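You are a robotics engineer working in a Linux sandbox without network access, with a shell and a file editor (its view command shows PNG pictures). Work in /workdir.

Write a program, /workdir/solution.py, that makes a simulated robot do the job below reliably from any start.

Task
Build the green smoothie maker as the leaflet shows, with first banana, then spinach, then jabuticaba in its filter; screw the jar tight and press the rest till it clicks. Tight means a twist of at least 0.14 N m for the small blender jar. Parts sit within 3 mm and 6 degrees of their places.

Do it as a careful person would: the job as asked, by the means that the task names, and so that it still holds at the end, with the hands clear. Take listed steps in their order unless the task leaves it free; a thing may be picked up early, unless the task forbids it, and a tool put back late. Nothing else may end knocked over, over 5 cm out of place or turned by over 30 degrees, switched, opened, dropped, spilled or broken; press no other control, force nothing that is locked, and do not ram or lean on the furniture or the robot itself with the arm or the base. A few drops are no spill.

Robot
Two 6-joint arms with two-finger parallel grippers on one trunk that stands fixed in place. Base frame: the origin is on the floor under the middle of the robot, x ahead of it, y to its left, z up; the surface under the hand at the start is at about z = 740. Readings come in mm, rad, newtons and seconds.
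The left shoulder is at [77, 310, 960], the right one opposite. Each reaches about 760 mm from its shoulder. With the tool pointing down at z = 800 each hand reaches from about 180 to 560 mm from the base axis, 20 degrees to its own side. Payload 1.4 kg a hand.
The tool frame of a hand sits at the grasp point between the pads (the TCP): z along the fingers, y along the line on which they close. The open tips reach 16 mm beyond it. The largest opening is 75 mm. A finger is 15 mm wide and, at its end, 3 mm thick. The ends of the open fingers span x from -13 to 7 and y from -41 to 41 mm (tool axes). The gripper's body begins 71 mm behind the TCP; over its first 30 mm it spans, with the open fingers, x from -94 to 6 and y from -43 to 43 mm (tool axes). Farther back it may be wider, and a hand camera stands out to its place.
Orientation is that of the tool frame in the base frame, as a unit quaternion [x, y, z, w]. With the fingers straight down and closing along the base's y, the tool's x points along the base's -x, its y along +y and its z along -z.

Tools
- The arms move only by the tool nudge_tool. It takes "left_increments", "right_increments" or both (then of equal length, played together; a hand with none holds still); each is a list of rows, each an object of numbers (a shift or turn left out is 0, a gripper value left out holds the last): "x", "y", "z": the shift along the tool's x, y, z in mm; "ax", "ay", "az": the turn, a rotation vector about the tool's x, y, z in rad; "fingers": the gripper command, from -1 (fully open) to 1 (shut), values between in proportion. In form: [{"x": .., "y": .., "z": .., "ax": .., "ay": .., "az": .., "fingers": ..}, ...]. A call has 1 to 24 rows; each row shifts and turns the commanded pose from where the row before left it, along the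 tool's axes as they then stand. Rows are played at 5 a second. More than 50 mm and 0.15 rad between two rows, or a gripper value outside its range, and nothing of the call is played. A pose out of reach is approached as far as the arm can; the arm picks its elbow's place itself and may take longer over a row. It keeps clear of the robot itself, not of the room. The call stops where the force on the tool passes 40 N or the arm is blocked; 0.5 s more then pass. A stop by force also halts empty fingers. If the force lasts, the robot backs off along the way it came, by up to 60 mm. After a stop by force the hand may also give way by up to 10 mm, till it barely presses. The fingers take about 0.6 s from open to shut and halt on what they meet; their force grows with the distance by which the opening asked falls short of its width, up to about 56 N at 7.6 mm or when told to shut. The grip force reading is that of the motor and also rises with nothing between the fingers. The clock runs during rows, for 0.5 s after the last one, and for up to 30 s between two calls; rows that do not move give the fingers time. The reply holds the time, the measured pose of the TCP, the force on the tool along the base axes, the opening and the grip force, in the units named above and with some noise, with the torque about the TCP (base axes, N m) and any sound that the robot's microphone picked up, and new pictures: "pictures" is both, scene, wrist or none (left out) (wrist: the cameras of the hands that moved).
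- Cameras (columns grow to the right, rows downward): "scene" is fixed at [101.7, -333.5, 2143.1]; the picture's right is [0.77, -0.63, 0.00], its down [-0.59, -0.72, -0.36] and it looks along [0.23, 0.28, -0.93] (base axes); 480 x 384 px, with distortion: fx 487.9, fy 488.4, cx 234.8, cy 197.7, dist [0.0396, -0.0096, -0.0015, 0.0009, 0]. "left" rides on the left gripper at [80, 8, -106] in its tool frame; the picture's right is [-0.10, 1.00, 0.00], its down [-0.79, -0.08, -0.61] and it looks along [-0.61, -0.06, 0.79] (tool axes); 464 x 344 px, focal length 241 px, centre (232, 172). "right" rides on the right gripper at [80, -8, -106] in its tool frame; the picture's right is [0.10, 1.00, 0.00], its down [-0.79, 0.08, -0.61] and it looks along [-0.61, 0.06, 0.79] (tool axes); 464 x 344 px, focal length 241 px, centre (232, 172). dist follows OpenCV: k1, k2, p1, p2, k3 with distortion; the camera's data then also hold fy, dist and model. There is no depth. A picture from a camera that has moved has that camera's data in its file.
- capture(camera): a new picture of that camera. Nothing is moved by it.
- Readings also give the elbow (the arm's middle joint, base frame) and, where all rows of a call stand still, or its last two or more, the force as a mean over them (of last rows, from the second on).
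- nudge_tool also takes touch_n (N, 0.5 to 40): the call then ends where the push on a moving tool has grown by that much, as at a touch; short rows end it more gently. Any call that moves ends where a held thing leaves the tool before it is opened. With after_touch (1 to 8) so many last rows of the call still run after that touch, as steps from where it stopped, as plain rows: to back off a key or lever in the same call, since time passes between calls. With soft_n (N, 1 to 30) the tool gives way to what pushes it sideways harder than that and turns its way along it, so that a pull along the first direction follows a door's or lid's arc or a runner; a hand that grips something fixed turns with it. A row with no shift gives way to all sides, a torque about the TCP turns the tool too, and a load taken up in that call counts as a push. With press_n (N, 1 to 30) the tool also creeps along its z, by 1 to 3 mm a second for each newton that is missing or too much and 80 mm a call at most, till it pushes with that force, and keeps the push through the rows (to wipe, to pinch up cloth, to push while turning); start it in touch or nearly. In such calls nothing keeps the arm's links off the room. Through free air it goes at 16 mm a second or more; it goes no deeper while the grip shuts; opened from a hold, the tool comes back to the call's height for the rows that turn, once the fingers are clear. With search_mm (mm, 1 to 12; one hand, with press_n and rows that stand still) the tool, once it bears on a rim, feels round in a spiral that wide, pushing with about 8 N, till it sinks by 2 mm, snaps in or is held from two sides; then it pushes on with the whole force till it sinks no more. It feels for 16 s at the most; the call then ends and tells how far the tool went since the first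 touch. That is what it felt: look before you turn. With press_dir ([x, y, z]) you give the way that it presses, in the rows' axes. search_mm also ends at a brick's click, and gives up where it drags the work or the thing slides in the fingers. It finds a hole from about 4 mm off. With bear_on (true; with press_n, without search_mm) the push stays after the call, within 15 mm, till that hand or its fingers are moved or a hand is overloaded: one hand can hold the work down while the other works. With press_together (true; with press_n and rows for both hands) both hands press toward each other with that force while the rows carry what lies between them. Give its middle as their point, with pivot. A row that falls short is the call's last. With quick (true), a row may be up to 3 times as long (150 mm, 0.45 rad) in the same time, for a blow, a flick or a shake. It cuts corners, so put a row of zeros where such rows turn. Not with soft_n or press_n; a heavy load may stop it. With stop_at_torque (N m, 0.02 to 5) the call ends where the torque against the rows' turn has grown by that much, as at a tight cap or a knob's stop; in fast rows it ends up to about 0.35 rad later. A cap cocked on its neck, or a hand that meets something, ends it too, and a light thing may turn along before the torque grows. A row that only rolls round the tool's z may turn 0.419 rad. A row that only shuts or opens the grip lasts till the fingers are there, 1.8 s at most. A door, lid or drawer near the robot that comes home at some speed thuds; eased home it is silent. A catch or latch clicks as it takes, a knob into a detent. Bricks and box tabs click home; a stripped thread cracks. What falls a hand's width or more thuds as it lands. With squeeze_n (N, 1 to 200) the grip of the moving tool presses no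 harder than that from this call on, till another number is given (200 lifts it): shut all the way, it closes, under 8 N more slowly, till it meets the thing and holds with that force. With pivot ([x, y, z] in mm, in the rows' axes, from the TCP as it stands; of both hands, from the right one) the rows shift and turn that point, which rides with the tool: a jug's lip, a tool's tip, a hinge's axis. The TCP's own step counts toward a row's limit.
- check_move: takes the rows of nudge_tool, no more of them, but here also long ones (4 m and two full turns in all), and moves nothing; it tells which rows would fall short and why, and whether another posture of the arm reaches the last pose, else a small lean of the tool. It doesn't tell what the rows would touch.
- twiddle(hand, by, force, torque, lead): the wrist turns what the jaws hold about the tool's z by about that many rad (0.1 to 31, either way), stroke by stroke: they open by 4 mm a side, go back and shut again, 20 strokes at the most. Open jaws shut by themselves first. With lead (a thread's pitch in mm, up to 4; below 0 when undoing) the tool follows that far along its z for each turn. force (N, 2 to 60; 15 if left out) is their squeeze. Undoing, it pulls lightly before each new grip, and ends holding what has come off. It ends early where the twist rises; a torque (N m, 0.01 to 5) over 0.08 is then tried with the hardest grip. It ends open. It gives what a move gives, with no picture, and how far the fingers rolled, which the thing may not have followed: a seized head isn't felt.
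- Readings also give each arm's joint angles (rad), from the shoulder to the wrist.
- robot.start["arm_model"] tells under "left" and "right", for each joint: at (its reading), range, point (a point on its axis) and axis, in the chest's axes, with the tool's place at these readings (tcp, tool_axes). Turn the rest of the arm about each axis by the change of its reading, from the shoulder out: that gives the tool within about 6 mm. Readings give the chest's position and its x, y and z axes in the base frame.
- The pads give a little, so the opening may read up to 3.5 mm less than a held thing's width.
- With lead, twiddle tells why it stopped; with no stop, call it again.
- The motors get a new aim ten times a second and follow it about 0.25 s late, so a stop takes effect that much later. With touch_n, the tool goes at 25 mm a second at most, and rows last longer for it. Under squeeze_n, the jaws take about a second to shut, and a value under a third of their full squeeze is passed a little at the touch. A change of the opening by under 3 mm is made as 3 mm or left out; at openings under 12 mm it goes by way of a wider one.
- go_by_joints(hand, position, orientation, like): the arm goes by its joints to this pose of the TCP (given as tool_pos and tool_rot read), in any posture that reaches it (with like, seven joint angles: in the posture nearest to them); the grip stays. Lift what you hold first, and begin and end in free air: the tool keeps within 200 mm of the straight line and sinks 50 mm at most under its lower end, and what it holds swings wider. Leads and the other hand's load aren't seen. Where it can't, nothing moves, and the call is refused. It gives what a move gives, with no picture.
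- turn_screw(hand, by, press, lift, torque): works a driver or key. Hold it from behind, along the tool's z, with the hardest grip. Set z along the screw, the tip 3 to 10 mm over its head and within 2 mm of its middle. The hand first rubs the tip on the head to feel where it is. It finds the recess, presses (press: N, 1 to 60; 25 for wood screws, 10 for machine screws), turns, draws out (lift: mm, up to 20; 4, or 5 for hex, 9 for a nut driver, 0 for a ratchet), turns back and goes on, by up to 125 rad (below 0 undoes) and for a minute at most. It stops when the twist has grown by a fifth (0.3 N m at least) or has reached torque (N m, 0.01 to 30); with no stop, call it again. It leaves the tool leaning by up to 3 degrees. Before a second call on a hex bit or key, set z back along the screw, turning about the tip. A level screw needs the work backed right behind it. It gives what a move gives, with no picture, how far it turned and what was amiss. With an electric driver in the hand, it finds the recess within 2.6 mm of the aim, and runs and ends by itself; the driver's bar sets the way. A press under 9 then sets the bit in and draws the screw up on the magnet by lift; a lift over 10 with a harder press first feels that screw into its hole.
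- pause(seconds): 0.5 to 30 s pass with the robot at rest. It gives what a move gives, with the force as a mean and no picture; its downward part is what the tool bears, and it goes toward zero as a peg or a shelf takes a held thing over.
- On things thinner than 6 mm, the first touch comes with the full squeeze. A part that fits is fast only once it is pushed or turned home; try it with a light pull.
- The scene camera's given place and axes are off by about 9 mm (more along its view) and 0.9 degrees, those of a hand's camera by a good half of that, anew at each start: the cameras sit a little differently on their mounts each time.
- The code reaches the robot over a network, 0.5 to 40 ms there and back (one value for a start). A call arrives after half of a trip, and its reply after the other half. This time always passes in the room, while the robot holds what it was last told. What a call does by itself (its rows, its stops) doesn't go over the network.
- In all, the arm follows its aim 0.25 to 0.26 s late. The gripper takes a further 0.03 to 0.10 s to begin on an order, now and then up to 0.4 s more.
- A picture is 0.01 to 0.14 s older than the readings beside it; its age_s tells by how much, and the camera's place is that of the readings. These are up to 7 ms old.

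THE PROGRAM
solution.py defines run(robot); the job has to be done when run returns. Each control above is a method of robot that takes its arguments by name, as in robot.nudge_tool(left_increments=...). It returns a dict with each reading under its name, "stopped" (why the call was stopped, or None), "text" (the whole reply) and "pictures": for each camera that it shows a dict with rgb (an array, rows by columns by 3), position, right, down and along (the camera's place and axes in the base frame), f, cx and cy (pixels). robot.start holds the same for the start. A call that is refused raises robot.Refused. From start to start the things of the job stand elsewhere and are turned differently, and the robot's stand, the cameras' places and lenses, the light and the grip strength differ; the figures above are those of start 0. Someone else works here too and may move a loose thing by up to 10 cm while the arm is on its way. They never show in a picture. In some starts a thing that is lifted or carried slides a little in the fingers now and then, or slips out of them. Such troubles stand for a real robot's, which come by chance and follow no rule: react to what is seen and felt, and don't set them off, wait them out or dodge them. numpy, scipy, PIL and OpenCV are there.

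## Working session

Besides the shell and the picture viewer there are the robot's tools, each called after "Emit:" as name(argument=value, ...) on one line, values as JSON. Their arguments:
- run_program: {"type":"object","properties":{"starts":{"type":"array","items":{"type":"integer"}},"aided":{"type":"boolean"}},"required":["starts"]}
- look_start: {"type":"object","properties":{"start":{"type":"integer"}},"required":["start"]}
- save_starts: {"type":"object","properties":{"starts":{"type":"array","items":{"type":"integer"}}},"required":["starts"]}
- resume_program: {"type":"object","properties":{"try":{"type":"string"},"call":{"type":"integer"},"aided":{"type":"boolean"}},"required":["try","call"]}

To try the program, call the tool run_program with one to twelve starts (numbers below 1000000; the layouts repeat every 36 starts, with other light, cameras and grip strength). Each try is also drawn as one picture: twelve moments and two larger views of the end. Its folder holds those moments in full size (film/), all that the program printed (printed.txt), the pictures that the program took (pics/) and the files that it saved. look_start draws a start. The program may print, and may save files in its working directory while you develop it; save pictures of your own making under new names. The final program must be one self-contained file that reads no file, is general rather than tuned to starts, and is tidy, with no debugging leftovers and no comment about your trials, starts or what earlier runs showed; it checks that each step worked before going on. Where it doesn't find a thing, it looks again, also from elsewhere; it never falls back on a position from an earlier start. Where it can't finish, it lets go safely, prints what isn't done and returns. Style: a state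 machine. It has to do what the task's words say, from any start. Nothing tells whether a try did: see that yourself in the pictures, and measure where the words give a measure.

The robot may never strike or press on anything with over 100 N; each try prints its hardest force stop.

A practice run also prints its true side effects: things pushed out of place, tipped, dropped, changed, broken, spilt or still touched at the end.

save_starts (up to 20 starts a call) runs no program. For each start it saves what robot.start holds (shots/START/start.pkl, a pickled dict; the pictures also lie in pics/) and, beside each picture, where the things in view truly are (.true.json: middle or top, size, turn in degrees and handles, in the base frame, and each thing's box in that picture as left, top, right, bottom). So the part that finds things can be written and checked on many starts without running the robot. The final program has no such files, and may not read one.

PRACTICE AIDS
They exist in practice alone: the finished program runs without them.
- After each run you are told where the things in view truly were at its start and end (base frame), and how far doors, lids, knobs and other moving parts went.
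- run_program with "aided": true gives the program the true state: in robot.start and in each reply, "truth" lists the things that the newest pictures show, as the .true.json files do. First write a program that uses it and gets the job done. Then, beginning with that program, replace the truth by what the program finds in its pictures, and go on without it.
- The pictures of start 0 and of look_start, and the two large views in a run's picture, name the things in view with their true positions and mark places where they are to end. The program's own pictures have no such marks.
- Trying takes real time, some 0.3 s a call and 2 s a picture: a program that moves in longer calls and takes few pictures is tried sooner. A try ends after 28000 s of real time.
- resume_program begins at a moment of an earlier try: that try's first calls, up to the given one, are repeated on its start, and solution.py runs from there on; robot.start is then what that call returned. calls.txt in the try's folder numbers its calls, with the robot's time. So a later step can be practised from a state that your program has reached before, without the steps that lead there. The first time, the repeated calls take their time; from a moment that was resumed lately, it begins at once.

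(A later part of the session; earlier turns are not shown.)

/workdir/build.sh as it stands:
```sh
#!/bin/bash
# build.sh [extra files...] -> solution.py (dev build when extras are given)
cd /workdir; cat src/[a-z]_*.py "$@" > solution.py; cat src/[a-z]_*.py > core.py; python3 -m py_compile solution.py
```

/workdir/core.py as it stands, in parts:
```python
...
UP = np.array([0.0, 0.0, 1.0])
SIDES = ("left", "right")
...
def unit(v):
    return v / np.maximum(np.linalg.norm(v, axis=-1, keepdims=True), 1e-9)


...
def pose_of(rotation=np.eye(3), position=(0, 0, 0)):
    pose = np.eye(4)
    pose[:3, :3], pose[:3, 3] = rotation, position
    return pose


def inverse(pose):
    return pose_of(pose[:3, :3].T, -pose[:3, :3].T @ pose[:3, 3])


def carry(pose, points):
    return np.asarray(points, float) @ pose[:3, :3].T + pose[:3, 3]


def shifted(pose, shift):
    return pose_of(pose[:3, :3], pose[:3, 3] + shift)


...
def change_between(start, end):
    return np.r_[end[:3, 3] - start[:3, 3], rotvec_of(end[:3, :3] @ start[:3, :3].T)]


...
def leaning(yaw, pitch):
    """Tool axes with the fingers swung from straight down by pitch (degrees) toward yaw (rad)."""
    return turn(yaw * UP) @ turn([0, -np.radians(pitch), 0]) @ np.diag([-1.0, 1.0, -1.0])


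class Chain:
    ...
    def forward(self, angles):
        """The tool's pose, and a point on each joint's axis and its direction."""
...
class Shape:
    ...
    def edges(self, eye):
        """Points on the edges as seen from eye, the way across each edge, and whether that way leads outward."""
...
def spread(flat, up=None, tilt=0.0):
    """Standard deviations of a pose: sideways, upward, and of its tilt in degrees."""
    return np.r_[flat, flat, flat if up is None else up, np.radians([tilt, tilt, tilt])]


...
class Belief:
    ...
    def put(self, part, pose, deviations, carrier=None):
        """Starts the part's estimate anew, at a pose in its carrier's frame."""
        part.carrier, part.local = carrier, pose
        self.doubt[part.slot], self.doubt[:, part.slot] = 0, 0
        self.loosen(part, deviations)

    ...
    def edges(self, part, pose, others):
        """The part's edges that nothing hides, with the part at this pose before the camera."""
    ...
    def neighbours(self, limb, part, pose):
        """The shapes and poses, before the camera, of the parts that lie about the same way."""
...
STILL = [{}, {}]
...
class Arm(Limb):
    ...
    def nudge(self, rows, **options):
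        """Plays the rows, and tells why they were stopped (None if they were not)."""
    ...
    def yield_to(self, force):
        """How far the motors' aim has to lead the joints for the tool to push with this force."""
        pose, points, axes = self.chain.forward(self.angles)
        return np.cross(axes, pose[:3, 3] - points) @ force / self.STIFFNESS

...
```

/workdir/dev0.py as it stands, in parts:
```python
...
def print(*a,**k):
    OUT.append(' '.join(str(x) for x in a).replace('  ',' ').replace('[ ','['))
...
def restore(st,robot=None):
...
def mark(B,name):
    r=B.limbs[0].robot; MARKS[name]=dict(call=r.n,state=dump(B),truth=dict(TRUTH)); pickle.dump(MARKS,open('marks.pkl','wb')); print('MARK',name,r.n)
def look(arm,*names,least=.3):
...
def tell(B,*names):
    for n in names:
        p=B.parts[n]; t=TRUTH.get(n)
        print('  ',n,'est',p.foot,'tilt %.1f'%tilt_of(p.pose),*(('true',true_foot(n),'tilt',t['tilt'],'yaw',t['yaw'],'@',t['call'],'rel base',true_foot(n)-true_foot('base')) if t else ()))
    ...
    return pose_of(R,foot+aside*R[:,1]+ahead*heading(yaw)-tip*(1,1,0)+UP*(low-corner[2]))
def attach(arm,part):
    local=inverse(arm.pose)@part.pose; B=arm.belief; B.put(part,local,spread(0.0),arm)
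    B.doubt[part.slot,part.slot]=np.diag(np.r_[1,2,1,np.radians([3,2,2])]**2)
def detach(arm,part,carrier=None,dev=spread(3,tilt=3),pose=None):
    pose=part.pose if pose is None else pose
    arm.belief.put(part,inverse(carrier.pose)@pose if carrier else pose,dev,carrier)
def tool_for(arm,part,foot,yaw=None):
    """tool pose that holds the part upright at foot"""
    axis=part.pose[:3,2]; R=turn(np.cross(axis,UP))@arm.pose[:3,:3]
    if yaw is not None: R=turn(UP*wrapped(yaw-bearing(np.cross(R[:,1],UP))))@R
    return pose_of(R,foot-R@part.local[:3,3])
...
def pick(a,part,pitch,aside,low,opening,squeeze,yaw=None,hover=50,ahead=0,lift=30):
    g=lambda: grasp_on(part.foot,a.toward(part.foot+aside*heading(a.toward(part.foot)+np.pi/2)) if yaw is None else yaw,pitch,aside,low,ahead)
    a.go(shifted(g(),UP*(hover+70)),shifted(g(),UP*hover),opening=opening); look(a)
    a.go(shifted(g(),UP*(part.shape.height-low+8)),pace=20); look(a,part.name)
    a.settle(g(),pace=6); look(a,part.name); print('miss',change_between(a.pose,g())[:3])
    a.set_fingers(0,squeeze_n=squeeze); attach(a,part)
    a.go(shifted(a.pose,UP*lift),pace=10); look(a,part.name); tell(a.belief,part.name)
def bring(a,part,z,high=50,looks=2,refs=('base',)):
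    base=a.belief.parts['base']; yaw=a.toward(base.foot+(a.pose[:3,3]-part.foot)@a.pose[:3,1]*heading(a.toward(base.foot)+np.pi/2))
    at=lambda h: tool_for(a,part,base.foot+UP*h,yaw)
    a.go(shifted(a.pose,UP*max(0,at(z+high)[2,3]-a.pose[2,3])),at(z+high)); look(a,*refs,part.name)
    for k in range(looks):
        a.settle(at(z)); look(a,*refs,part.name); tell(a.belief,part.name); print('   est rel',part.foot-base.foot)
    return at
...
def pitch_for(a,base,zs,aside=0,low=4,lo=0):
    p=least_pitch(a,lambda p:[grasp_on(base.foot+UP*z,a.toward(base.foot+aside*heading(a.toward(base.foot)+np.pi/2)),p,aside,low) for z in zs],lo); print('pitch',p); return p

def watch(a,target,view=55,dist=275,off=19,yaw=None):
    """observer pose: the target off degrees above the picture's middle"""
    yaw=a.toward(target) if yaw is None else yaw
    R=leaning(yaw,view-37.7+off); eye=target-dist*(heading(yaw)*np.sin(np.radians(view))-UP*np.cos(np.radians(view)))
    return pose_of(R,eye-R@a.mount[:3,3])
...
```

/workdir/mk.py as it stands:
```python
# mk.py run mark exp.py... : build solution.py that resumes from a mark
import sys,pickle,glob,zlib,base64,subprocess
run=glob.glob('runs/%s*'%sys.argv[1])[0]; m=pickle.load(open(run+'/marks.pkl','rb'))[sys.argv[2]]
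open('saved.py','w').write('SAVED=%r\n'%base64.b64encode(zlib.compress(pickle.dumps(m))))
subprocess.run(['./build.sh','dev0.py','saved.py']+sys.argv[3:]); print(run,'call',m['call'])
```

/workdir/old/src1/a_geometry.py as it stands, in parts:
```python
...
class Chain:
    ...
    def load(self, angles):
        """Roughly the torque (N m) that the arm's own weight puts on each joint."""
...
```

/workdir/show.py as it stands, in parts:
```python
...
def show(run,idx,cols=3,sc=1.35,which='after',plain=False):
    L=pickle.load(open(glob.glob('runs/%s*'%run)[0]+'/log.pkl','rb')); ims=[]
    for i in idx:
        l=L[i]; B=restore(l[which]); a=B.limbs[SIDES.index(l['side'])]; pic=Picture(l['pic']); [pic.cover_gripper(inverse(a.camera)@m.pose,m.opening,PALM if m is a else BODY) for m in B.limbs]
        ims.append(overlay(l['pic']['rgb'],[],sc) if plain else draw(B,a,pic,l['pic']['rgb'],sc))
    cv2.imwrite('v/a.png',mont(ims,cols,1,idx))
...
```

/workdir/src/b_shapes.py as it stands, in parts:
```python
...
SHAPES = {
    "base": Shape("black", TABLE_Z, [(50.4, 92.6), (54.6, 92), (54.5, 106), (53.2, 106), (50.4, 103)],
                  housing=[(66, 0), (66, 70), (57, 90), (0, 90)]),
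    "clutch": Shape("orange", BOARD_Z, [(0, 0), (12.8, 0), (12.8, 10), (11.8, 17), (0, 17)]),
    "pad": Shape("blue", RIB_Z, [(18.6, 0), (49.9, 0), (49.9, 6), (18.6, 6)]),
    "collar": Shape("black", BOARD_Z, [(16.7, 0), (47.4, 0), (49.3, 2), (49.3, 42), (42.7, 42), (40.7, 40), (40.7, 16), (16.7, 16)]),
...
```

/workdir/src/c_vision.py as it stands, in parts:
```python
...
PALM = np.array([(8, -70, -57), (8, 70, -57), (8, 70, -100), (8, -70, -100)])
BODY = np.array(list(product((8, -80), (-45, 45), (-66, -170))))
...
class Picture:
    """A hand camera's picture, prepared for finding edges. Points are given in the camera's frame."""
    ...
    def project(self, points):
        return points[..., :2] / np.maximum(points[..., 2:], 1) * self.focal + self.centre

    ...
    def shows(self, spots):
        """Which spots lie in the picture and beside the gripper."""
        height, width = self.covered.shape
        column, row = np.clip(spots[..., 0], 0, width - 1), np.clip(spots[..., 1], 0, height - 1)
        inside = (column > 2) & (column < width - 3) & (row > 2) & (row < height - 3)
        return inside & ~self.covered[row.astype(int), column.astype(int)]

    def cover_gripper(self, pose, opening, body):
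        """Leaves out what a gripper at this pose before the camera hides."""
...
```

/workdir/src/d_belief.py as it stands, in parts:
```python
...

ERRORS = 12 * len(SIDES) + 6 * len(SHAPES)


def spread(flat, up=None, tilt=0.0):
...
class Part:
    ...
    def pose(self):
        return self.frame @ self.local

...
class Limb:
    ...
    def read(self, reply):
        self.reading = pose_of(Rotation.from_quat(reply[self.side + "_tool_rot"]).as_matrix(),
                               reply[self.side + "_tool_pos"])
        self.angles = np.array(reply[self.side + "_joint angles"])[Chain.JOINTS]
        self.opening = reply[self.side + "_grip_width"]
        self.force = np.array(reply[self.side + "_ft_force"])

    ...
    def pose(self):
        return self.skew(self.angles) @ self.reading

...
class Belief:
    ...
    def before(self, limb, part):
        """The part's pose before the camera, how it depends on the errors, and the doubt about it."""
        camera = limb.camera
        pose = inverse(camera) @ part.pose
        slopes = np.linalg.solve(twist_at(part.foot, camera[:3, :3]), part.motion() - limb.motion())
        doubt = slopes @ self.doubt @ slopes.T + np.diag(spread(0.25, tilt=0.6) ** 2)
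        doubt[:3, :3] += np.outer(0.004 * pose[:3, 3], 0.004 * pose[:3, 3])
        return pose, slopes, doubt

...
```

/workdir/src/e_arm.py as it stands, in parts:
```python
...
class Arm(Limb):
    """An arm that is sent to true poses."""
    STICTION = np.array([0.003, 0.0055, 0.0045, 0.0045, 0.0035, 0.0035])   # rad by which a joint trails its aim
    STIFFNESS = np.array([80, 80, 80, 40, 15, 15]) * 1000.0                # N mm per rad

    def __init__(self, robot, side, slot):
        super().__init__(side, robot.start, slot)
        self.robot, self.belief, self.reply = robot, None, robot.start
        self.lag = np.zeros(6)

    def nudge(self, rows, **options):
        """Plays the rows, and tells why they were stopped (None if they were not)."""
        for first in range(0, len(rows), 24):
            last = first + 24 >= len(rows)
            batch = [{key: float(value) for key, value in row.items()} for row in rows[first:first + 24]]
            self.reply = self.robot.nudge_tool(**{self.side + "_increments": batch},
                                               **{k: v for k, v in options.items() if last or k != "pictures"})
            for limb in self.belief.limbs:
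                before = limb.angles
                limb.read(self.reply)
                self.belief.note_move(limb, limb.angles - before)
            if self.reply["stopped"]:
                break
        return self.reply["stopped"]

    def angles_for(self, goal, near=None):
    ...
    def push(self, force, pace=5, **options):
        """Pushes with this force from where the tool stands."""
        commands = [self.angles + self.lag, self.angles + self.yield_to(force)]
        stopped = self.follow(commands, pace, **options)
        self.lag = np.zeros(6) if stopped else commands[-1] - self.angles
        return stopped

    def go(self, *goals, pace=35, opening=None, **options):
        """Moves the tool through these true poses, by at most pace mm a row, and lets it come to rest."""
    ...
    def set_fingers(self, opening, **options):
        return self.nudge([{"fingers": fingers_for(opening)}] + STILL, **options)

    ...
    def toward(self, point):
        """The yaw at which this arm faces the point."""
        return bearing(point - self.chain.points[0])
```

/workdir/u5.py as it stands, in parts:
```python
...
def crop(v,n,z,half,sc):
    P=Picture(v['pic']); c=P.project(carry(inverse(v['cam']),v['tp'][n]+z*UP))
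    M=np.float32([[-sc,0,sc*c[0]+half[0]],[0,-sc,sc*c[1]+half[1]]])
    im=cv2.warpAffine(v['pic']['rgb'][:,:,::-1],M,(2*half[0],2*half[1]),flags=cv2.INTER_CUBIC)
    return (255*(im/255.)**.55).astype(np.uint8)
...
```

View /workdir/v/a.png

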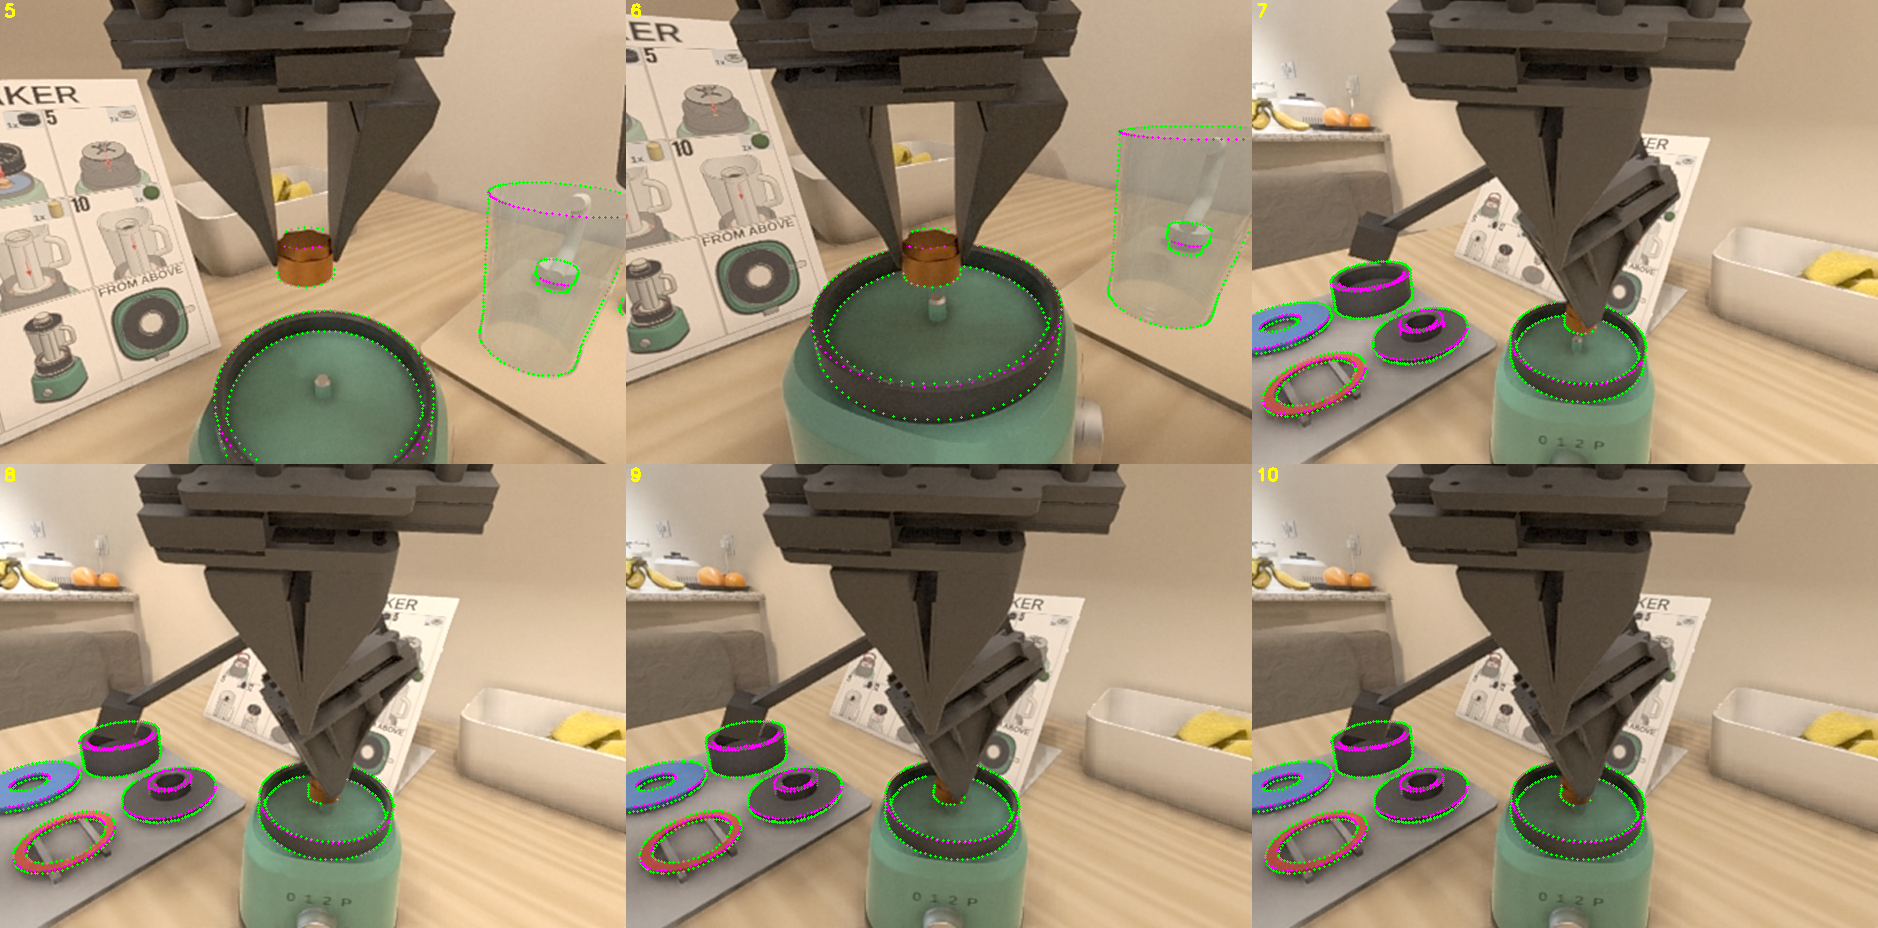

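```bash
cd /workdir; python3 - <<'E'
import pickle
C=pickle.load(open('runs/015_start0/calls.pkl','rb'))
for n,name,kw,o in C:
    if n in (41,53): print(o['text'][-700:]); print({k:v for k,v in o.items() if k!='text' and not k.startswith('right')})
E
python3 - <<'E'
import pickle,cv2,numpy as np
L=pickle.load(open('/workdir/runs/015_start0/log.pkl','rb'))
ims=[cv2.resize(L[i]['pic']['rgb'][::-1,::-1][y:y+90,x:x+110],None,fx=5,fy=5,interpolation=cv2.INTER_CUBIC) for i,x,y in((2,175,180),(6,175,155),(7,190,200))]
cv2.imwrite('/workdir/v/a.png',np.hstack(ims)[...,::-1])
E
```

```text
oint angles: [0.525, 0.892, 0.0, 1.033, 0.634, 1.515, 0.084]
left_elbow: [254.8, 187.1, 1126.3]
left hand out of reach, approached as far as the arm can: row 2 (row 2: the arm would meet the other arm; short by 3.0 mm and 0.0 rad)
right_tool_pos: [457.5, -42.3, 964.5]
right_tool_rot: [-0.262, 0.917, 0.094, 0.287]
right_ft_force: [0.0, -0.5, 0.4]
right_wrist_torque: [-0.04, 0.03, 0.02]
right_grip_width: 0.0
right_gripper_force: 40.6
right_joint angles: [0.567, 0.387, 0.0, 1.494, 0.648, 1.555, 0.016]
right_elbow: [161.0, -234.9, 1204.0]
left joints allow a turn about the tool's z of: [0.0, -1.92]
chest position: [0.1, -0.1, 960.1]
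chest axes: [[1.0, 0.0, 0.0], [0.0, 1.0, 0.0], [0.0, 0.0, 1.0]]
{'stopped': None, 't': 56.1, 'left_tool_pos': [547.7, 1.9, 872.6], 'left_tool_rot': [0.218, 0.932, -0.112, 0.266], 'left_ft_force': [-7.3, 3.6, -1.7], 'left_wrist_torque': [0.04, -0.08, 0.01], 'left_grip_width': 24.6, 'left_gripper_force': 33.8, 'left_joint angles': [0.525, 0.892, 0.0, 1.033, 0.634, 1.515, 0.084], 'left_elbow': [254.8, 187.1, 1126.3], 'left hand out of reach, approached as far as the arm can': 'row 2 (row 2: the arm would meet the other arm; short by 3.0 mm and 0.0 rad)', "left joints allow a turn about the tool's z of": [0.0, -1.92], 'chest position': [0.1, -0.1, 960.1], 'chest axes': [[1.0, 0.0, 0.0], [0.0, 1.0, 0.0], [0.0, 0.0, 1.0]]}
t_wrist_torque: [0.0, 0.0, -0.01]
left_grip_width: 39.6
left_gripper_force: 0.0
left_joint angles: [0.525, 0.63, 0.0, 1.07, 0.48, 1.499, 0.098]
left_elbow: [212.0, 212.2, 1173.1]
right_tool_pos: [457.8, -42.0, 964.7]
right_tool_rot: [-0.262, 0.917, 0.094, 0.287]
right_ft_force: [-1.4, 0.4, 0.1]
right_mean force: [-0.32, -0.61, 0.21]
right_wrist_torque: [0.0, 0.06, 0.03]
right_grip_width: 0.0
right_gripper_force: 40.4
right_joint angles: [0.567, 0.389, 0.0, 1.492, 0.646, 1.555, 0.016]
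right_elbow: [161.0, -234.9, 1204.0]
left joints allow a turn about the tool's z of: [0.524, -1.571]
chest position: [0.1, -0.1, 960.1]
chest axes: [[1.0, 0.0, 0.0], [0.0, 1.0, 0.0], [0.0, 0.0, 1.0]]
heard: thud
{'stopped': None, 't': 69.7, 'left_tool_pos': [568.6, -13.7, 1028.6], 'left_tool_rot': [0.205, 0.862, -0.172, 0.43], 'left_ft_force': [1.5, -1.3, 0.6], 'left_mean force': [2.36, -1.45, 0.52], 'left_wrist_torque': [0.0, 0.0, -0.01], 'left_grip_width': 39.6, 'left_gripper_force': 0.0, 'left_joint angles': [0.525, 0.63, 0.0, 1.07, 0.48, 1.499, 0.098], 'left_elbow': [212.0, 212.2, 1173.1], "left joints allow a turn about the tool's z of": [0.524, -1.571], 'chest position': [0.1, -0.1, 960.1], 'chest axes': [[1.0, 0.0, 0.0], [0.0, 1.0, 0.0], [0.0, 0.0, 1.0]], 'heard': 'thud'}
```

View /workdir/v/a.png

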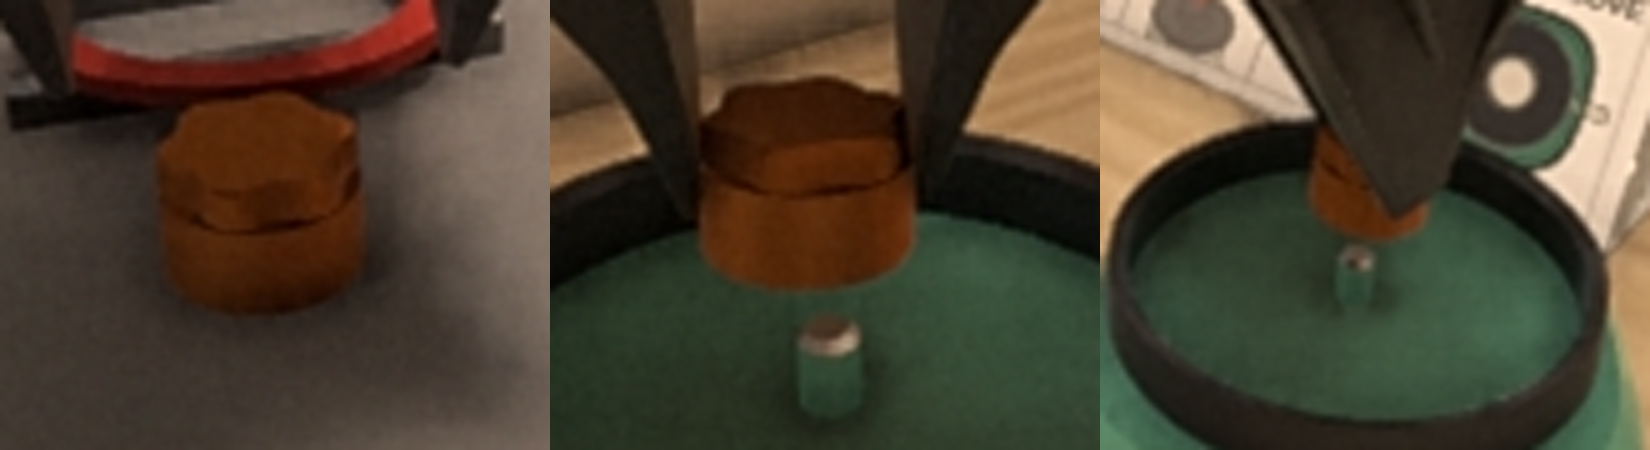

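```bash
cd /workdir; python3 - <<'E'
p='src/e_arm.py'; s=open(p).read()
s=s.replace('''            if self.reply["stopped"]:
                break
        return self.reply["stopped"]
''','''            stopped = self.reply["stopped"] or next((key for key in self.reply if "out of reach" in key), None)
            if stopped:
                return stopped
        return None
''')
open(p,'w').write(s)
p='src/b_shapes.py'; s=open(p).read()
s=s.replace("[(0, 0), (12.8, 0), (12.8, 10), (11.8, 17), (0, 17)]","[(0, 0), (13, 0), (13, 11), (12.2, 17), (0, 17)]")
open(p,'w').write(s)
p='src/d_belief.py'; s=open(p).read()
s=s.replace("doubt[:3, :3] += np.outer(0.004 * pose[:3, 3], 0.004 * pose[:3, 3])","doubt[:3, :3] += np.outer(pose[:3, 3], pose[:3, 3]) * (SIZE_ERROR / part.shape.radius) ** 2")
s=s.replace("ERRORS = 12 * len(SIDES) + 6 * len(SHAPES)\n","ERRORS = 12 * len(SIDES) + 6 * len(SHAPES)\nSIZE_ERROR = 0.22\n")
open(p,'w').write(s)
p='dev0.py'; s=open(p).read()
s=s.replace("def watch(a,target,view=55,dist=275,off=19,yaw=None)","def watch(a,target,view=62,dist=330,off=19,yaw=None)")
open(p,'w').write(s)
E
cat > x3.py <<'E'
def experiment(B,L,R,P):
    c=P['clutch']; base=P['base']
    R.go(watch(R,base.foot+UP*110),opening=6); look(R)
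    L.robot.verbose=True
    at=bring(L,c,112,looks=1); look(R,'base','clutch'); tell(B,'clutch'); print('   est rel',c.foot-base.foot)
    L.go(at(106),pace=3); look(R,'base','clutch'); tell(B,'clutch'); print('   est rel',c.foot-base.foot); mark(B,'clutch over')
    L.go(at(100),pace=3)
    for n in (4,8,14,20,28):
        if L.push(-UP*n): return
        print(L.reply['left_mean force'],L.lag*1000); look(R,'base','clutch'); tell(B,'clutch')
    L.push(0*UP)
    L.set_fingers(40); detach(L,c,base); L.go(shifted(L.pose,UP*50)); look(L,'base','clutch'); tell(B,'clutch','base'); mark(B,'clutch done')
E
python3 mk.py 015 'clutch held' x3.py
```

```text
runs/015_start0 call 24
```

Emit:
resume_program(try="015_start0", call=24, aided=true)

```text
start 0: the program ran to its end; ended at 62 s after 23 calls; force stops 0; side effects: bl clutch is still touched; picture: runs/016_start0/film.png
truly, at the start (base frame, mm): green motor base middle [550.0, 0.0, 793.0], turned -57.0 degrees; jar pad middle [435.0, 355.0, 758.0], turned -92.0 degrees; impeller plate middle [326.0, 335.0, 759.0], turned -92.0 degrees; gasket middle [430.0, 221.0, 757.0], turned -92.0 degrees; filter tube middle [471.0, -379.0, 817.0], turned -85.0 degrees; banana chunk middle [331.0, -221.0, 768.0], turned -85.0 degrees; frozen spinach ball middle [339.0, -306.0, 764.0], turned -85.0 degrees; frozen jabuticaba middle [346.0, -390.0, 763.0], turned -85.0 degrees; drive clutch middle [314.0, 200.0, 756.0], turned -92.0 degrees; jar collar middle [543.0, 351.0, 769.0], turned -92.0 degrees; small blender jar middle [539.0, -247.0, 823.0], turned -85.0 degrees; black jar lid middle [537.0, 216.0, 761.0], turned -92.0 degrees; filler cap middle [566.0, -371.0, 762.0], turned -85.0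 degrees; beige fruit board middle [443.0, -296.0, 746.0], turned -85.0 degrees; grey draining board middle [432.0, 286.0, 747.0], turned -92.0 degrees
truly, at the end (base frame, mm): green motor base middle [550.0, 0.0, 793.0], turned -57.0 degrees; jar pad middle [435.0, 355.0, 758.0], turned -92.0 degrees; gasket middle [430.0, 221.0, 757.0], turned -92.0 degrees; filter tube middle [471.0, -379.0, 817.0], turned -85.0 degrees; banana chunk middle [331.0, -221.0, 768.0], turned -85.0 degrees; frozen spinach ball middle [339.0, -306.0, 764.0], turned -85.0 degrees; frozen jabuticaba middle [346.0, -390.0, 763.0], turned -85.0 degrees; drive clutch middle [553.0, 2.0, 841.0], turned -108.0 degrees; jar collar middle [543.0, 351.0, 769.0], turned -92.0 degrees; small blender jar middle [539.0, -247.0, 823.0], turned -85.0 degrees; black jar lid middle [537.0, 216.0, 761.0], turned -92.0 degrees; filler cap middle [566.0, -371.0, 762.0], turned -85.0 degrees; grey draining board middle [432.0, 286.0, 747.0], turned -92.0 degrees; beige fruit board middle [443.0, -296.0, 746.0], turned -85.0 degrees; blender leaflet middle [825.0, 215.0, 873.0], turned -91.0 degrees
```

```bash
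cd /workdir; cut -c1-200 runs/016_start0/log.txt
```

```text
look0 #27 r base 0.80 pad 0.59 gask 0.65 lid 0.66
  #28 t37 l {} f [-0.2 -0.2 0.4] tq [-0.02, -0.02, 0.03] w 23.7 gf 32.9 p [553.7 -1.2 938.4] | 
  #29 t38 l {} f [0.5 0.6 -0.6] tq [-0.01, -0.03, -0.01] w 23.7 gf 33.1 p [553.7 -1.2 938.4] | 
look1 #30 l base 0.78 [-4.4 -6.1 -3.3] clut 0.59 [3.4 -2.2 -2.2]
  #31 t40 l {} f [1.2 -0.1 -0.1] tq [-0.02, -0.01, -0.01] w 24.6 gf 38.5 p [547.4 -3. 877.9] | 
  #32 t42 l {} f [1.2 -0.1 1.1] tq [0.01, 0.02, -0.01] w 24.6 gf 33.4 p [547.1 -2.8 877.4] | 
  #33 t43 l {} f [-0.6 0.1 -0.8] tq [0.01, -0.01, -0.05] w 24.6 gf 33.3 p [549.6 -3.3 880.3] | 
look2 #34 l base 0.67 [0.1 1.8 -0.2] clut 0.61 [2.3 -1.2 -1.6]
  clutch est [552.5 -0. 850.9] tilt 0.2 true [554.  -1. 850.5] tilt 3 yaw -108.0 @ 34 rel base [0.6 -3.2 110.5]
  est rel [-0.3 -2.2 111. ]
look3 #35 r base 0.76 [0.7 0.2 -0.6] clut 0.00 [-0.4 -2.  0.6]
  clutch est [552.6 -0.1 850.9] tilt 0.1 true [554.  -1. 850.5] tilt 3 yaw -108.0 @ 35 rel base [0.6 -3.2 110.5]
  est rel [-0.3 -2.1 111. ]
  #36 t46 l {} f [0.7 0.1 -0.4] tq [0.01, 0.0, 0.0] w 24.6 gf 33.8 p [549.9 -1.7 876.9] | 
look4 #37 r base 0.76 [0.6 0.2 -0.5] clut 0.85 [1. -1.5 -0.2]
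  clutch est [553.4 -0.4 847.6] tilt 0.3 true [555.  0. 846.5] tilt 2 yaw -108.0 @ 37 rel base [1.6 -2.2 106.5]
  est rel [0.4 -2.4 107.8]
MARK clutch over 37
  #38 t48 l {} f [0.5 -0.8 1.2] tq [0.05, -0.03, 0.0] w 24.6 gf 34.0 p [549.8 -0.5 871.8] | 
  #39 t50 l {} f [-1.6 0.6 1.7] tq [-0.01, -0.03, 0.0] w 24.6 gf 33.6 p [548.  0.1 862.6] | 
[-2.59, 1.18, 1.32] [0. 18.7 0.4 25.8 5.1 -1.2]
look5 #40 r base 0.71 [0.5 0.2 -0.4] clut 0.00 [1.9 0.2 1.1]
  clutch est [551.1  1.6 833.1] tilt 0.4 true [553.  2. 833.5] tilt 3 yaw -108.0 @ 40 rel base [-0.4 -0.2 93.5]
  #41 t53 l {} f [-0.8 0.6 7.6] tq [0.0, -0.02, -0.03] w 24.6 gf 33.6 p [548.1 -0.2 860.1] | 
[-0.56, -0.16, 8.26] [0. 58.3 16.5 40.1 8.4 -2.4]
look6 #42 r base 0.70 [0.7 0.2 -0.5]
  clutch est [551.4  1.2 830.5] tilt 0.2 true [554.  2. 833.5] tilt 2 yaw -108.0 @ 42 rel base [0.6 -0.2 93.5]
  #43 t56 l {} f [-3.4 1.9 15.6] tq [0.02, -0.09, 0.03] w 24.6 gf 34.6 p [547.3 -0.1 856.8] | heard: snap
[-1.94, 1.23, 15.55] [-2. 98.7 41.5 50.9 11.4 -4.2]
look7 #44 r base 0.69 [0.6 0.2 -0.7]
  clutch est [550.7  1.2 827.2] tilt 0.3 true [553.  2. 832.5] tilt 1 yaw -108.0 @ 44 rel base [-0.4 -0.2 92.5]
  #45 t59 l {} f [-4.9 3.1 22.4] tq [0.13, -0.12, 0.03] w 24.9 gf 34.6 p [546.5 -0.6 854.2] | 
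[-5.19, 2.45, 22.33] [-2. 144.9 63.3 73.4 14.3 -1.1]
look8 #46 r base 0.69 [0.9 -0. -0.7]
  clutch est [550.1  0.8 824.6] tilt 0.3 true [553.  2. 832.5] tilt 0 yaw -108.0 @ 46 rel base [-0.4 -0.2 92.5]
  #47 t62 l {} f [-2.7 0.8 1.8] tq [0.18, -0.18, 0.03] w 24.9 gf 34.2 p [547.  -1.2 860.6] | stopped in row 12 (left hand): the arm was blocked; the commanded pose is now the measured one
real s 64 cpu 2
```

```bash
cd /workdir
python3 - <<'E'
exec(open('/workdir/core.py').read()); exec(open('/workdir/dev0.py').read()); print=builtins.print
C=pickle.load(open('runs/016_start0/calls.pkl','rb')); m=pickle.load(open('runs/016_start0/marks.pkl','rb'))['clutch over']; B=restore(m['state']); L=B.limbs[0]
lags={39:[0,18.7,.4,25.8,5.1,-1.2],41:[0,58.3,16.5,40.1,8.4,-2.4],43:[-2,98.7,41.5,50.9,11.4,-4.2],45:[-2,144.9,63.3,73.4,14.3,-1.1]}
for n,name,kw,o in C:
    if n in lags:
        L.read(o); pose,pts,ax=L.chain.forward(L.angles); tau=-(np.cross(ax,pose[:3,3]-pts)@o['left_mean force']+1000*ax@o['left_wrist_torque'])
        print(n,tau,tau/np.array(lags[n]+np.array(1e-3)),L.angles*1000)
E
```

```text
39 [-199.3  484.6 -251.6 -477.9   78.9   -7.5] [-199280.7      25.9    -627.5     -18.5      15.5       6.3] [ 525.  904. 1052.  602. 1508.   89.]
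41 [-276.  4542.9 2767.6  726.7  182.3  -23.6] [-276013.4      77.9     167.7      18.1      21.7       9.8] [ 525.  901. 1070.  581. 1506.   89.]
43 [  46.3 8409.2 4819.8 1060.3  126.1  -48.7] [-23.1  85.2 116.1  20.8  11.1  11.6] [ 527.  899. 1089.  564. 1506.   89.]
45 [ -339.1 11758.6  6223.9   971.9   231.2   -36. ] [169.6  81.1  98.3  13.2  16.2  32.7] [ 529.  892. 1112.  539. 1508.   84.]
```

```bash
cd /workdir; sed -i 's/np.array(\[80, 80, 80, 40, 15, 15\])/np.array([80, 80, 80, 12, 12, 12])/' src/e_arm.py
cat >> dev0.py <<'E'
def tamp(a,foot,pitch,opening,forces,aside=0,O=None,names=()):
    yaw=a.toward(foot); g=lambda low: corner_on(foot+UP*low,yaw,pitch,aside)
    a.go(g(25),opening=opening); look(a,'base',*names); a.go(g(6),pace=8); a.go(g(-1),pace=3)
    for n in forces:
        if a.push(-UP*n): break
        print('push',n,a.reply[a.side+'_mean force'],'miss',change_between(a.pose,g(0))[:3])
        if a.reply.get('heard'): break
    a.push(0*UP); a.go(g(40),pace=15)
def corner_on(p,yaw,pitch,aside=0):
    R=leaning(yaw,pitch); return pose_of(R,p+aside*R[:,1]-R@(6,0,15.2))
def align(a,O,part,at,z,refs=('base',)):
    base=a.belief.parts['base']
    look(O,*refs,part.name); a.go(at(z),pace=3); look(a,*refs,part.name); tell(a.belief,part.name); print('   est rel',part.foot-base.foot)
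def seat(B,part,z): B.put(part,pose_of(position=UP*z),spread(.5,1,.5),B.parts['base'])
E
cat > x3.py <<'E'
def experiment(B,L,R,P):
    c=P['clutch']; base=P['base']; pad=P['pad']
    L.go(tool_for(L,c,base.foot+UP*97),pace=3); L.push(-UP*18); print(L.reply['left_mean force'],L.lag*1000); L.push(0*UP)
    L.set_fingers(40); seat(B,c,92.6); L.go(shifted(L.pose,UP*50)); look(L,'base','clutch'); tell(B,'clutch','base'); mark(B,'clutch done')
    pitch=pitch_for(L,base,(85,150),-34.2)
    pick(L,pad,pitch,-34.2,0,48,30); mark(B,'pad held')
    at=bring(L,pad,114,looks=1,high=40); align(L,R,pad,at,109)
    L.go(at(105),pace=3); look(R,'base','pad'); tell(B,'pad'); print(L.force); mark(B,'pad over')
    L.set_fingers(L.opening+6); L.go(shifted(L.pose,UP*30),pace=8); seat(B,pad,93.6); look(L,'base','pad'); tell(B,'pad'); mark(B,'pad dropped')
    tamp(L,base.foot+UP*99.6,pitch,64,(8,14,20,26),names=('pad',)); look(L,'base','pad'); tell(B,'pad');  mark(B,'pad done')
E
python3 mk.py 016 'clutch over' x3.py
```

```text
runs/016_start0 call 37
```

Emit:
resume_program(try="016_start0", call=37, aided=true)

```text
start 0: the program ran to its end; ended at 120 s after 48 calls; force stops 0; side effects: none; picture: runs/017_start0/film.png
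truly, at the start (base frame, mm): green motor base middle [550.0, 0.0, 793.0], turned -57.0 degrees; jar pad middle [435.0, 355.0, 758.0], turned -92.0 degrees; impeller plate middle [326.0, 335.0, 759.0], turned -92.0 degrees; gasket middle [430.0, 221.0, 757.0], turned -92.0 degrees; filter tube middle [471.0, -379.0, 817.0], turned -85.0 degrees; banana chunk middle [331.0, -221.0, 768.0], turned -85.0 degrees; frozen spinach ball middle [339.0, -306.0, 764.0], turned -85.0 degrees; frozen jabuticaba middle [346.0, -390.0, 763.0], turned -85.0 degrees; drive clutch middle [314.0, 200.0, 756.0], turned -92.0 degrees; jar collar middle [543.0, 351.0, 769.0], turned -92.0 degrees; small blender jar middle [539.0, -247.0, 823.0], turned -85.0 degrees; black jar lid middle [537.0, 216.0, 761.0], turned -92.0 degrees; filler cap middle [566.0, -371.0, 762.0], turned -85.0 degrees; beige fruit board middle [443.0, -296.0, 746.0], turned -85.0 degrees; grey draining board middle [432.0, 286.0, 747.0], turned -92.0 degrees
truly, at the end (base frame, mm): green motor base middle [550.0, 0.0, 793.0], turned -57.0 degrees; jar pad middle [553.0, 1.0, 835.0], turned -136.0 degrees; gasket middle [430.0, 221.0, 757.0], turned -92.0 degrees; filter tube middle [471.0, -379.0, 817.0], turned -85.0 degrees; banana chunk middle [331.0, -221.0, 768.0], turned -85.0 degrees; frozen spinach ball middle [339.0, -306.0, 764.0], turned -85.0 degrees; frozen jabuticaba middle [346.0, -390.0, 763.0], turned -85.0 degrees; drive clutch middle [553.0, 2.0, 841.0], turned -108.0 degrees; jar collar middle [543.0, 351.0, 769.0], turned -92.0 degrees; small blender jar middle [539.0, -247.0, 823.0], turned -85.0 degrees; black jar lid middle [537.0, 216.0, 761.0], turned -92.0 degrees; filler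 cap middle [566.0, -371.0, 762.0], turned -85.0 degrees; beige fruit board middle [443.0, -296.0, 746.0], turned -85.0 degrees; grey draining board middle [432.0, 286.0, 747.0], turned -92.0 degrees; blender leaflet middle [825.0, 215.0, 873.0], turned -91.0 degrees
```

```bash
cd /workdir; cut -c1-200 runs/017_start0/log.txt
```

```text
  #39 t53 l {} f [0.4 -0.9 13.1] tq [0.03, -0.03, 0.01] w 24.9 gf 34.3 p [545.1  2.1 855.3] | heard: snap
[-2.38, 0.22, 14.03] [-2. 108.  52.8 159.5 21.  -4.9]
look0 #46 l base 0.72 [-0. -0.8 -0. ] clut 0.69 [0.1 -0.1 -0.9]
  clutch est [552.6  2.3 832. ] tilt 0.2 true [553.  2. 832.5] tilt 0 yaw -108.0 @ 46 rel base [-0.4 -0.2 92.5]
  base est [552.9  2.1 739.9] tilt 0.1 true [553.4  2.2 740. ] tilt 0 yaw -57.0 @ 46 rel base [0. 0. 0.]
MARK clutch done 46
pitch 30
look1 #49 l pad 0.66 coll 0.79 gask 0.71 lid 0.64
look2 #52 l pad 0.63 [0.7 1.1 -1.3]
look3 #54 l pad 0.63 [0.6 -0.2 -0.9]
miss [0.2 0.1 0.8]
  #55 t76 l {'squeeze_n': 30} f [0.1 -0.1 -0.5] tq [-0.06, 0.0, -0.06] w 30.0 gf 26.3 p [434.1 323.2 774.7] | 
look4 #58 l pad 0.71 [5.3 -0.8 -2. ]
  pad est [437.5 355.1 780.6] tilt 0.3 true [435. 356. 781.] tilt 1 yaw -94.0 @ 58 rel base [-118.4 353.8  41. ]
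MARK pad held 58
look5 #61 l base 0.48 [-7.3 -10.1 -0.1] pad 0.65 [2. -0.7 -1.1]
look6 #65 l base 0.30 [-3.1 2.3 -1. ] pad 0.70 [0.7 -0.3 -0.4]
  pad est [552.6  2.2 854.3] tilt 0.4 true [553.  2. 854.] tilt 2 yaw -133.0 @ 65 rel base [-0.4 -0.2 114. ]
  est rel [-0.1  0.1 114.4]
look7 #66 r base 0.45 [0.4 -0.1 -0.6] pad 0.69 [3.4 1.1 -2.4]
look8 #68 l base 0.36 [-1.4 2.9 0.2] pad 0.64 [0.5 -0.3 -0.3]
  pad est [552.2 -0.3 848.2] tilt 0.2 true [550.  2. 849.] tilt 2 yaw -133.0 @ 68 rel base [-3.4 -0.2 109. ]
  est rel [-0.5 -2.4 108.3]
look9 #70 r base 0.37 [0.2 -0. -0.1] pad 0.44 [-4. -1.5 -1.2]
  pad est [550.7  0.2 846.2] tilt 0.5 true [550.  1. 849.] tilt 1 yaw -134.0 @ 70 rel base [-3.4 -1.2 109. ]
[2.5 -3.  1.8]
MARK pad over 70
look10 #73 l base 0.62 [-2.7 0.9 0.1] pad 0.80 [-1.  0.2 -1.6]
  pad est [551.9  2.4 832.1] tilt 0.6 true [552.  2. 832.] tilt 0 yaw -136.0 @ 73 rel base [-1.4 -0.2 92. ]
MARK pad dropped 73
look11 #75 l base 0.66 [0.2 1.8 0.5] pad 0.65 [-0.3 -0.3 -0.3]
push 8 [2.3, -1.39, 8.33] miss [0.7 -1.  3. ]
push 14 [-3.06, 1.18, 13.68] miss [1.9 -0.7 5.5]
push 20 [-1.28, 0.34, 20.34] miss [4.2 -1.9 9.7]
  #81 t116 l {} f [-2.1 1.5 1.7] tq [0.09, 0.0, 0.04] w 63.9 gf 0.0 p [550.7 -2.6 862.4] | stopped in row 12 (left hand): the arm was blocked (hand on something outside); the commanded pose is now the
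look12 #85 l base 0.67 [-3.1 0.1 0.3] pad 0.69 [0.3 -0.8 -0.1]
  pad est [551.9  2.2 831.9] tilt 0.9 true [553.  1. 832.] tilt 0 yaw -136.0 @ 85 rel base [-0.4 -1.2 92. ]
MARK pad done 85
real s 100 cpu 3
```

```bash
cd /workdir; cat > crop.py <<'E'
# crop.py RUN i,j,k part [p] : zoomed overlays round a part (upright)
import sys; from show import *
run,idx,name=sys.argv[1],[int(x) for x in sys.argv[2].split(',')],sys.argv[3]; plain='p' in sys.argv[4:]; which='before' if 'b' in sys.argv[4:] else 'after'
L=pickle.load(open(glob.glob('runs/%s*'%run)[0]+'/log.pkl','rb')); ims=[]; W=520
for i in idx:
    l=L[i]; B=restore(l[which]); a=B.limbs[SIDES.index(l['side'])]; pic=Picture(l['pic']); [pic.cover_gripper(inverse(a.camera)@m.pose,m.opening,PALM if m is a else BODY) for m in B.limbs]
    p=B.parts[name]; c=carry(inverse(a.camera)@p.pose,UP*p.shape.height*(.9 if name=='base' else .5)); uv=pic.project(c); r=max(max(p.shape.radius,p.shape.height/2,35)*1.35*241/c[2],30); sc=W/(2*r)
    M=np.array([[-sc,0,W/2+sc*uv[0]],[0,-sc,W*.4+sc*uv[1]]]); rgb=l['pic']['rgb']; rgb=(255*(rgb/255.)**.75).astype(np.uint8)
    im=cv2.warpAffine(np.ascontiguousarray(rgb[...,::-1]),M,(W,int(W*.8)),flags=cv2.INTER_CUBIC)
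    for q in [] if plain else B.parts.values():
        if q.found and (inverse(a.camera)@q.pose)[2,3]>0:
            pose=inverse(a.camera)@q.pose; X,A,O=B.edges(q,pose,B.neighbours(a,q,pose)); s=pic.project(X); ok=pic.shows(s)
            for u,o in zip(s[ok]@M[:,:2].T+M[:,2],O[ok]): cv2.circle(im,(int(u[0]*8),int(u[1]*8)),8,(0,255,0) if o else (255,0,255),-1,cv2.LINE_AA,3)
    cv2.putText(im,str(i),(4,18),0,.6,(0,255,255),2); ims.append(im)
n=3 if len(ims)!=4 else 2
while len(ims)%n and len(ims)>n: ims.append(ims[0]*0)
cv2.imwrite('v/a.png',np.vstack([np.hstack(ims[k:k+n]) for k in range(0,len(ims),n)]))
E
python3 crop.py 017 5,6,7,8,9,10 base
```

```text
(no output)
```

View /workdir/v/a.png

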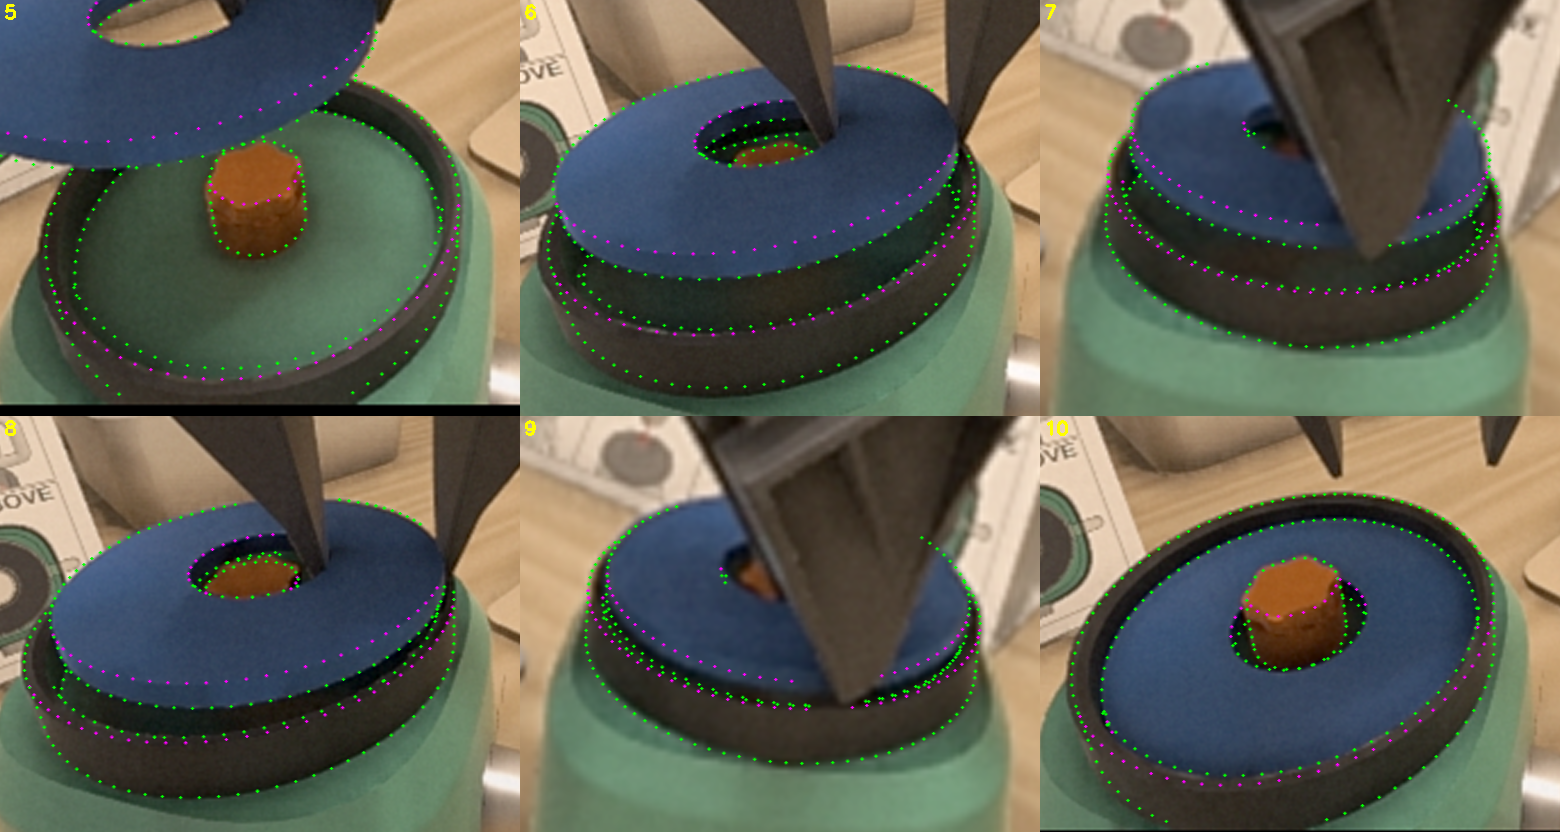

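```bash
cd /workdir; python3 - <<'E'
p='src/d_belief.py'; s=open(p).read()
s=s.replace("doubt[:3, :3] += np.outer(pose[:3, 3], pose[:3, 3]) * (SIZE_ERROR / part.shape.radius) ** 2","size_error = np.hypot(SIZE_ERROR, EDGE_ERROR * np.linalg.norm(pose[:3, 3]))\n        doubt[:3, :3] += np.outer(pose[:3, 3], pose[:3, 3]) * (size_error / part.shape.radius) ** 2")
s=s.replace("SIZE_ERROR = 0.22\n","SIZE_ERROR = 0.15\nEDGE_ERROR = 0.0015     # rad\n")
open(p,'w').write(s)
p='dev0.py'; s=open(p).read()
s=s.replace("def attach(arm,part):\n","def attach(arm,part):\n    CALLS.append((arm.robot.n,'attach',arm.side,part.name))\n")
s=s.replace("def seat(B,part,z): B.put","def seat(B,part,z): CALLS.append((B.limbs[0].robot.n,'seat',part.name,z)); B.put")
open(p,'w').write(s)
E
cat >> dev0.py <<'E'
def presses(a,forces,hard=0):
    for n in forces:
        if a.push(-UP*n): break
        print('push',n,a.reply[a.side+'_mean force'],'z %.1f'%a.pose[2,3])
        if a.reply.get('heard'): break
    else:
        if hard:
            pose,points,axes=a.chain.forward(a.angles); d=unit(a.yield_to(-UP)@np.cross(axes,pose[:3,3]-points))
            a.nudge([{}]*10,press_n=hard,press_dir=[float(x) for x in d@a.reading[:3,:3]]); a.lag=np.zeros(6); a.nudge(STILL); print(a.force,a.pose[2,3]); return
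    a.push(0*UP)
E
cat > x3.py <<'E'
def experiment(B,L,R,P):
    base=P['base']; pad=P['pad']; col=P['collar']; imp=P['impeller']; gas=P['gasket']
    yaw=L.toward(base.foot); g=lambda low: corner_on(base.foot+UP*(98+low),yaw,30)
    L.go(g(15),opening=64); L.go(g(-1),pace=4); presses(L,(16,),28); L.go(g(40),pace=15); look(L,'base','pad'); tell(B,'pad'); mark(B,'pad done')
    pitch=pitch_for(L,base,(120,185),-45)
    pick(L,col,pitch,-45,27,30,50); mark(B,'collar held')
    at=bring(L,col,114,looks=1,high=30); align(L,R,col,at,109); mark(B,'collar over')
    L.go(at(99),pace=3); look(R,'base','collar'); tell(B,'collar'); print(L.force)
    presses(L,(5,10,16,22)); look(R,'base','collar'); tell(B,'collar')
    L.set_fingers(26); L.go(shifted(L.pose,UP*40),pace=10); seat(B,col,98); look(L,'base','collar'); tell(B,'collar','base'); mark(B,'collar done')
E
python3 mk.py 017 'pad dropped' x3.py
```

```text
runs/017_start0 call 73
```

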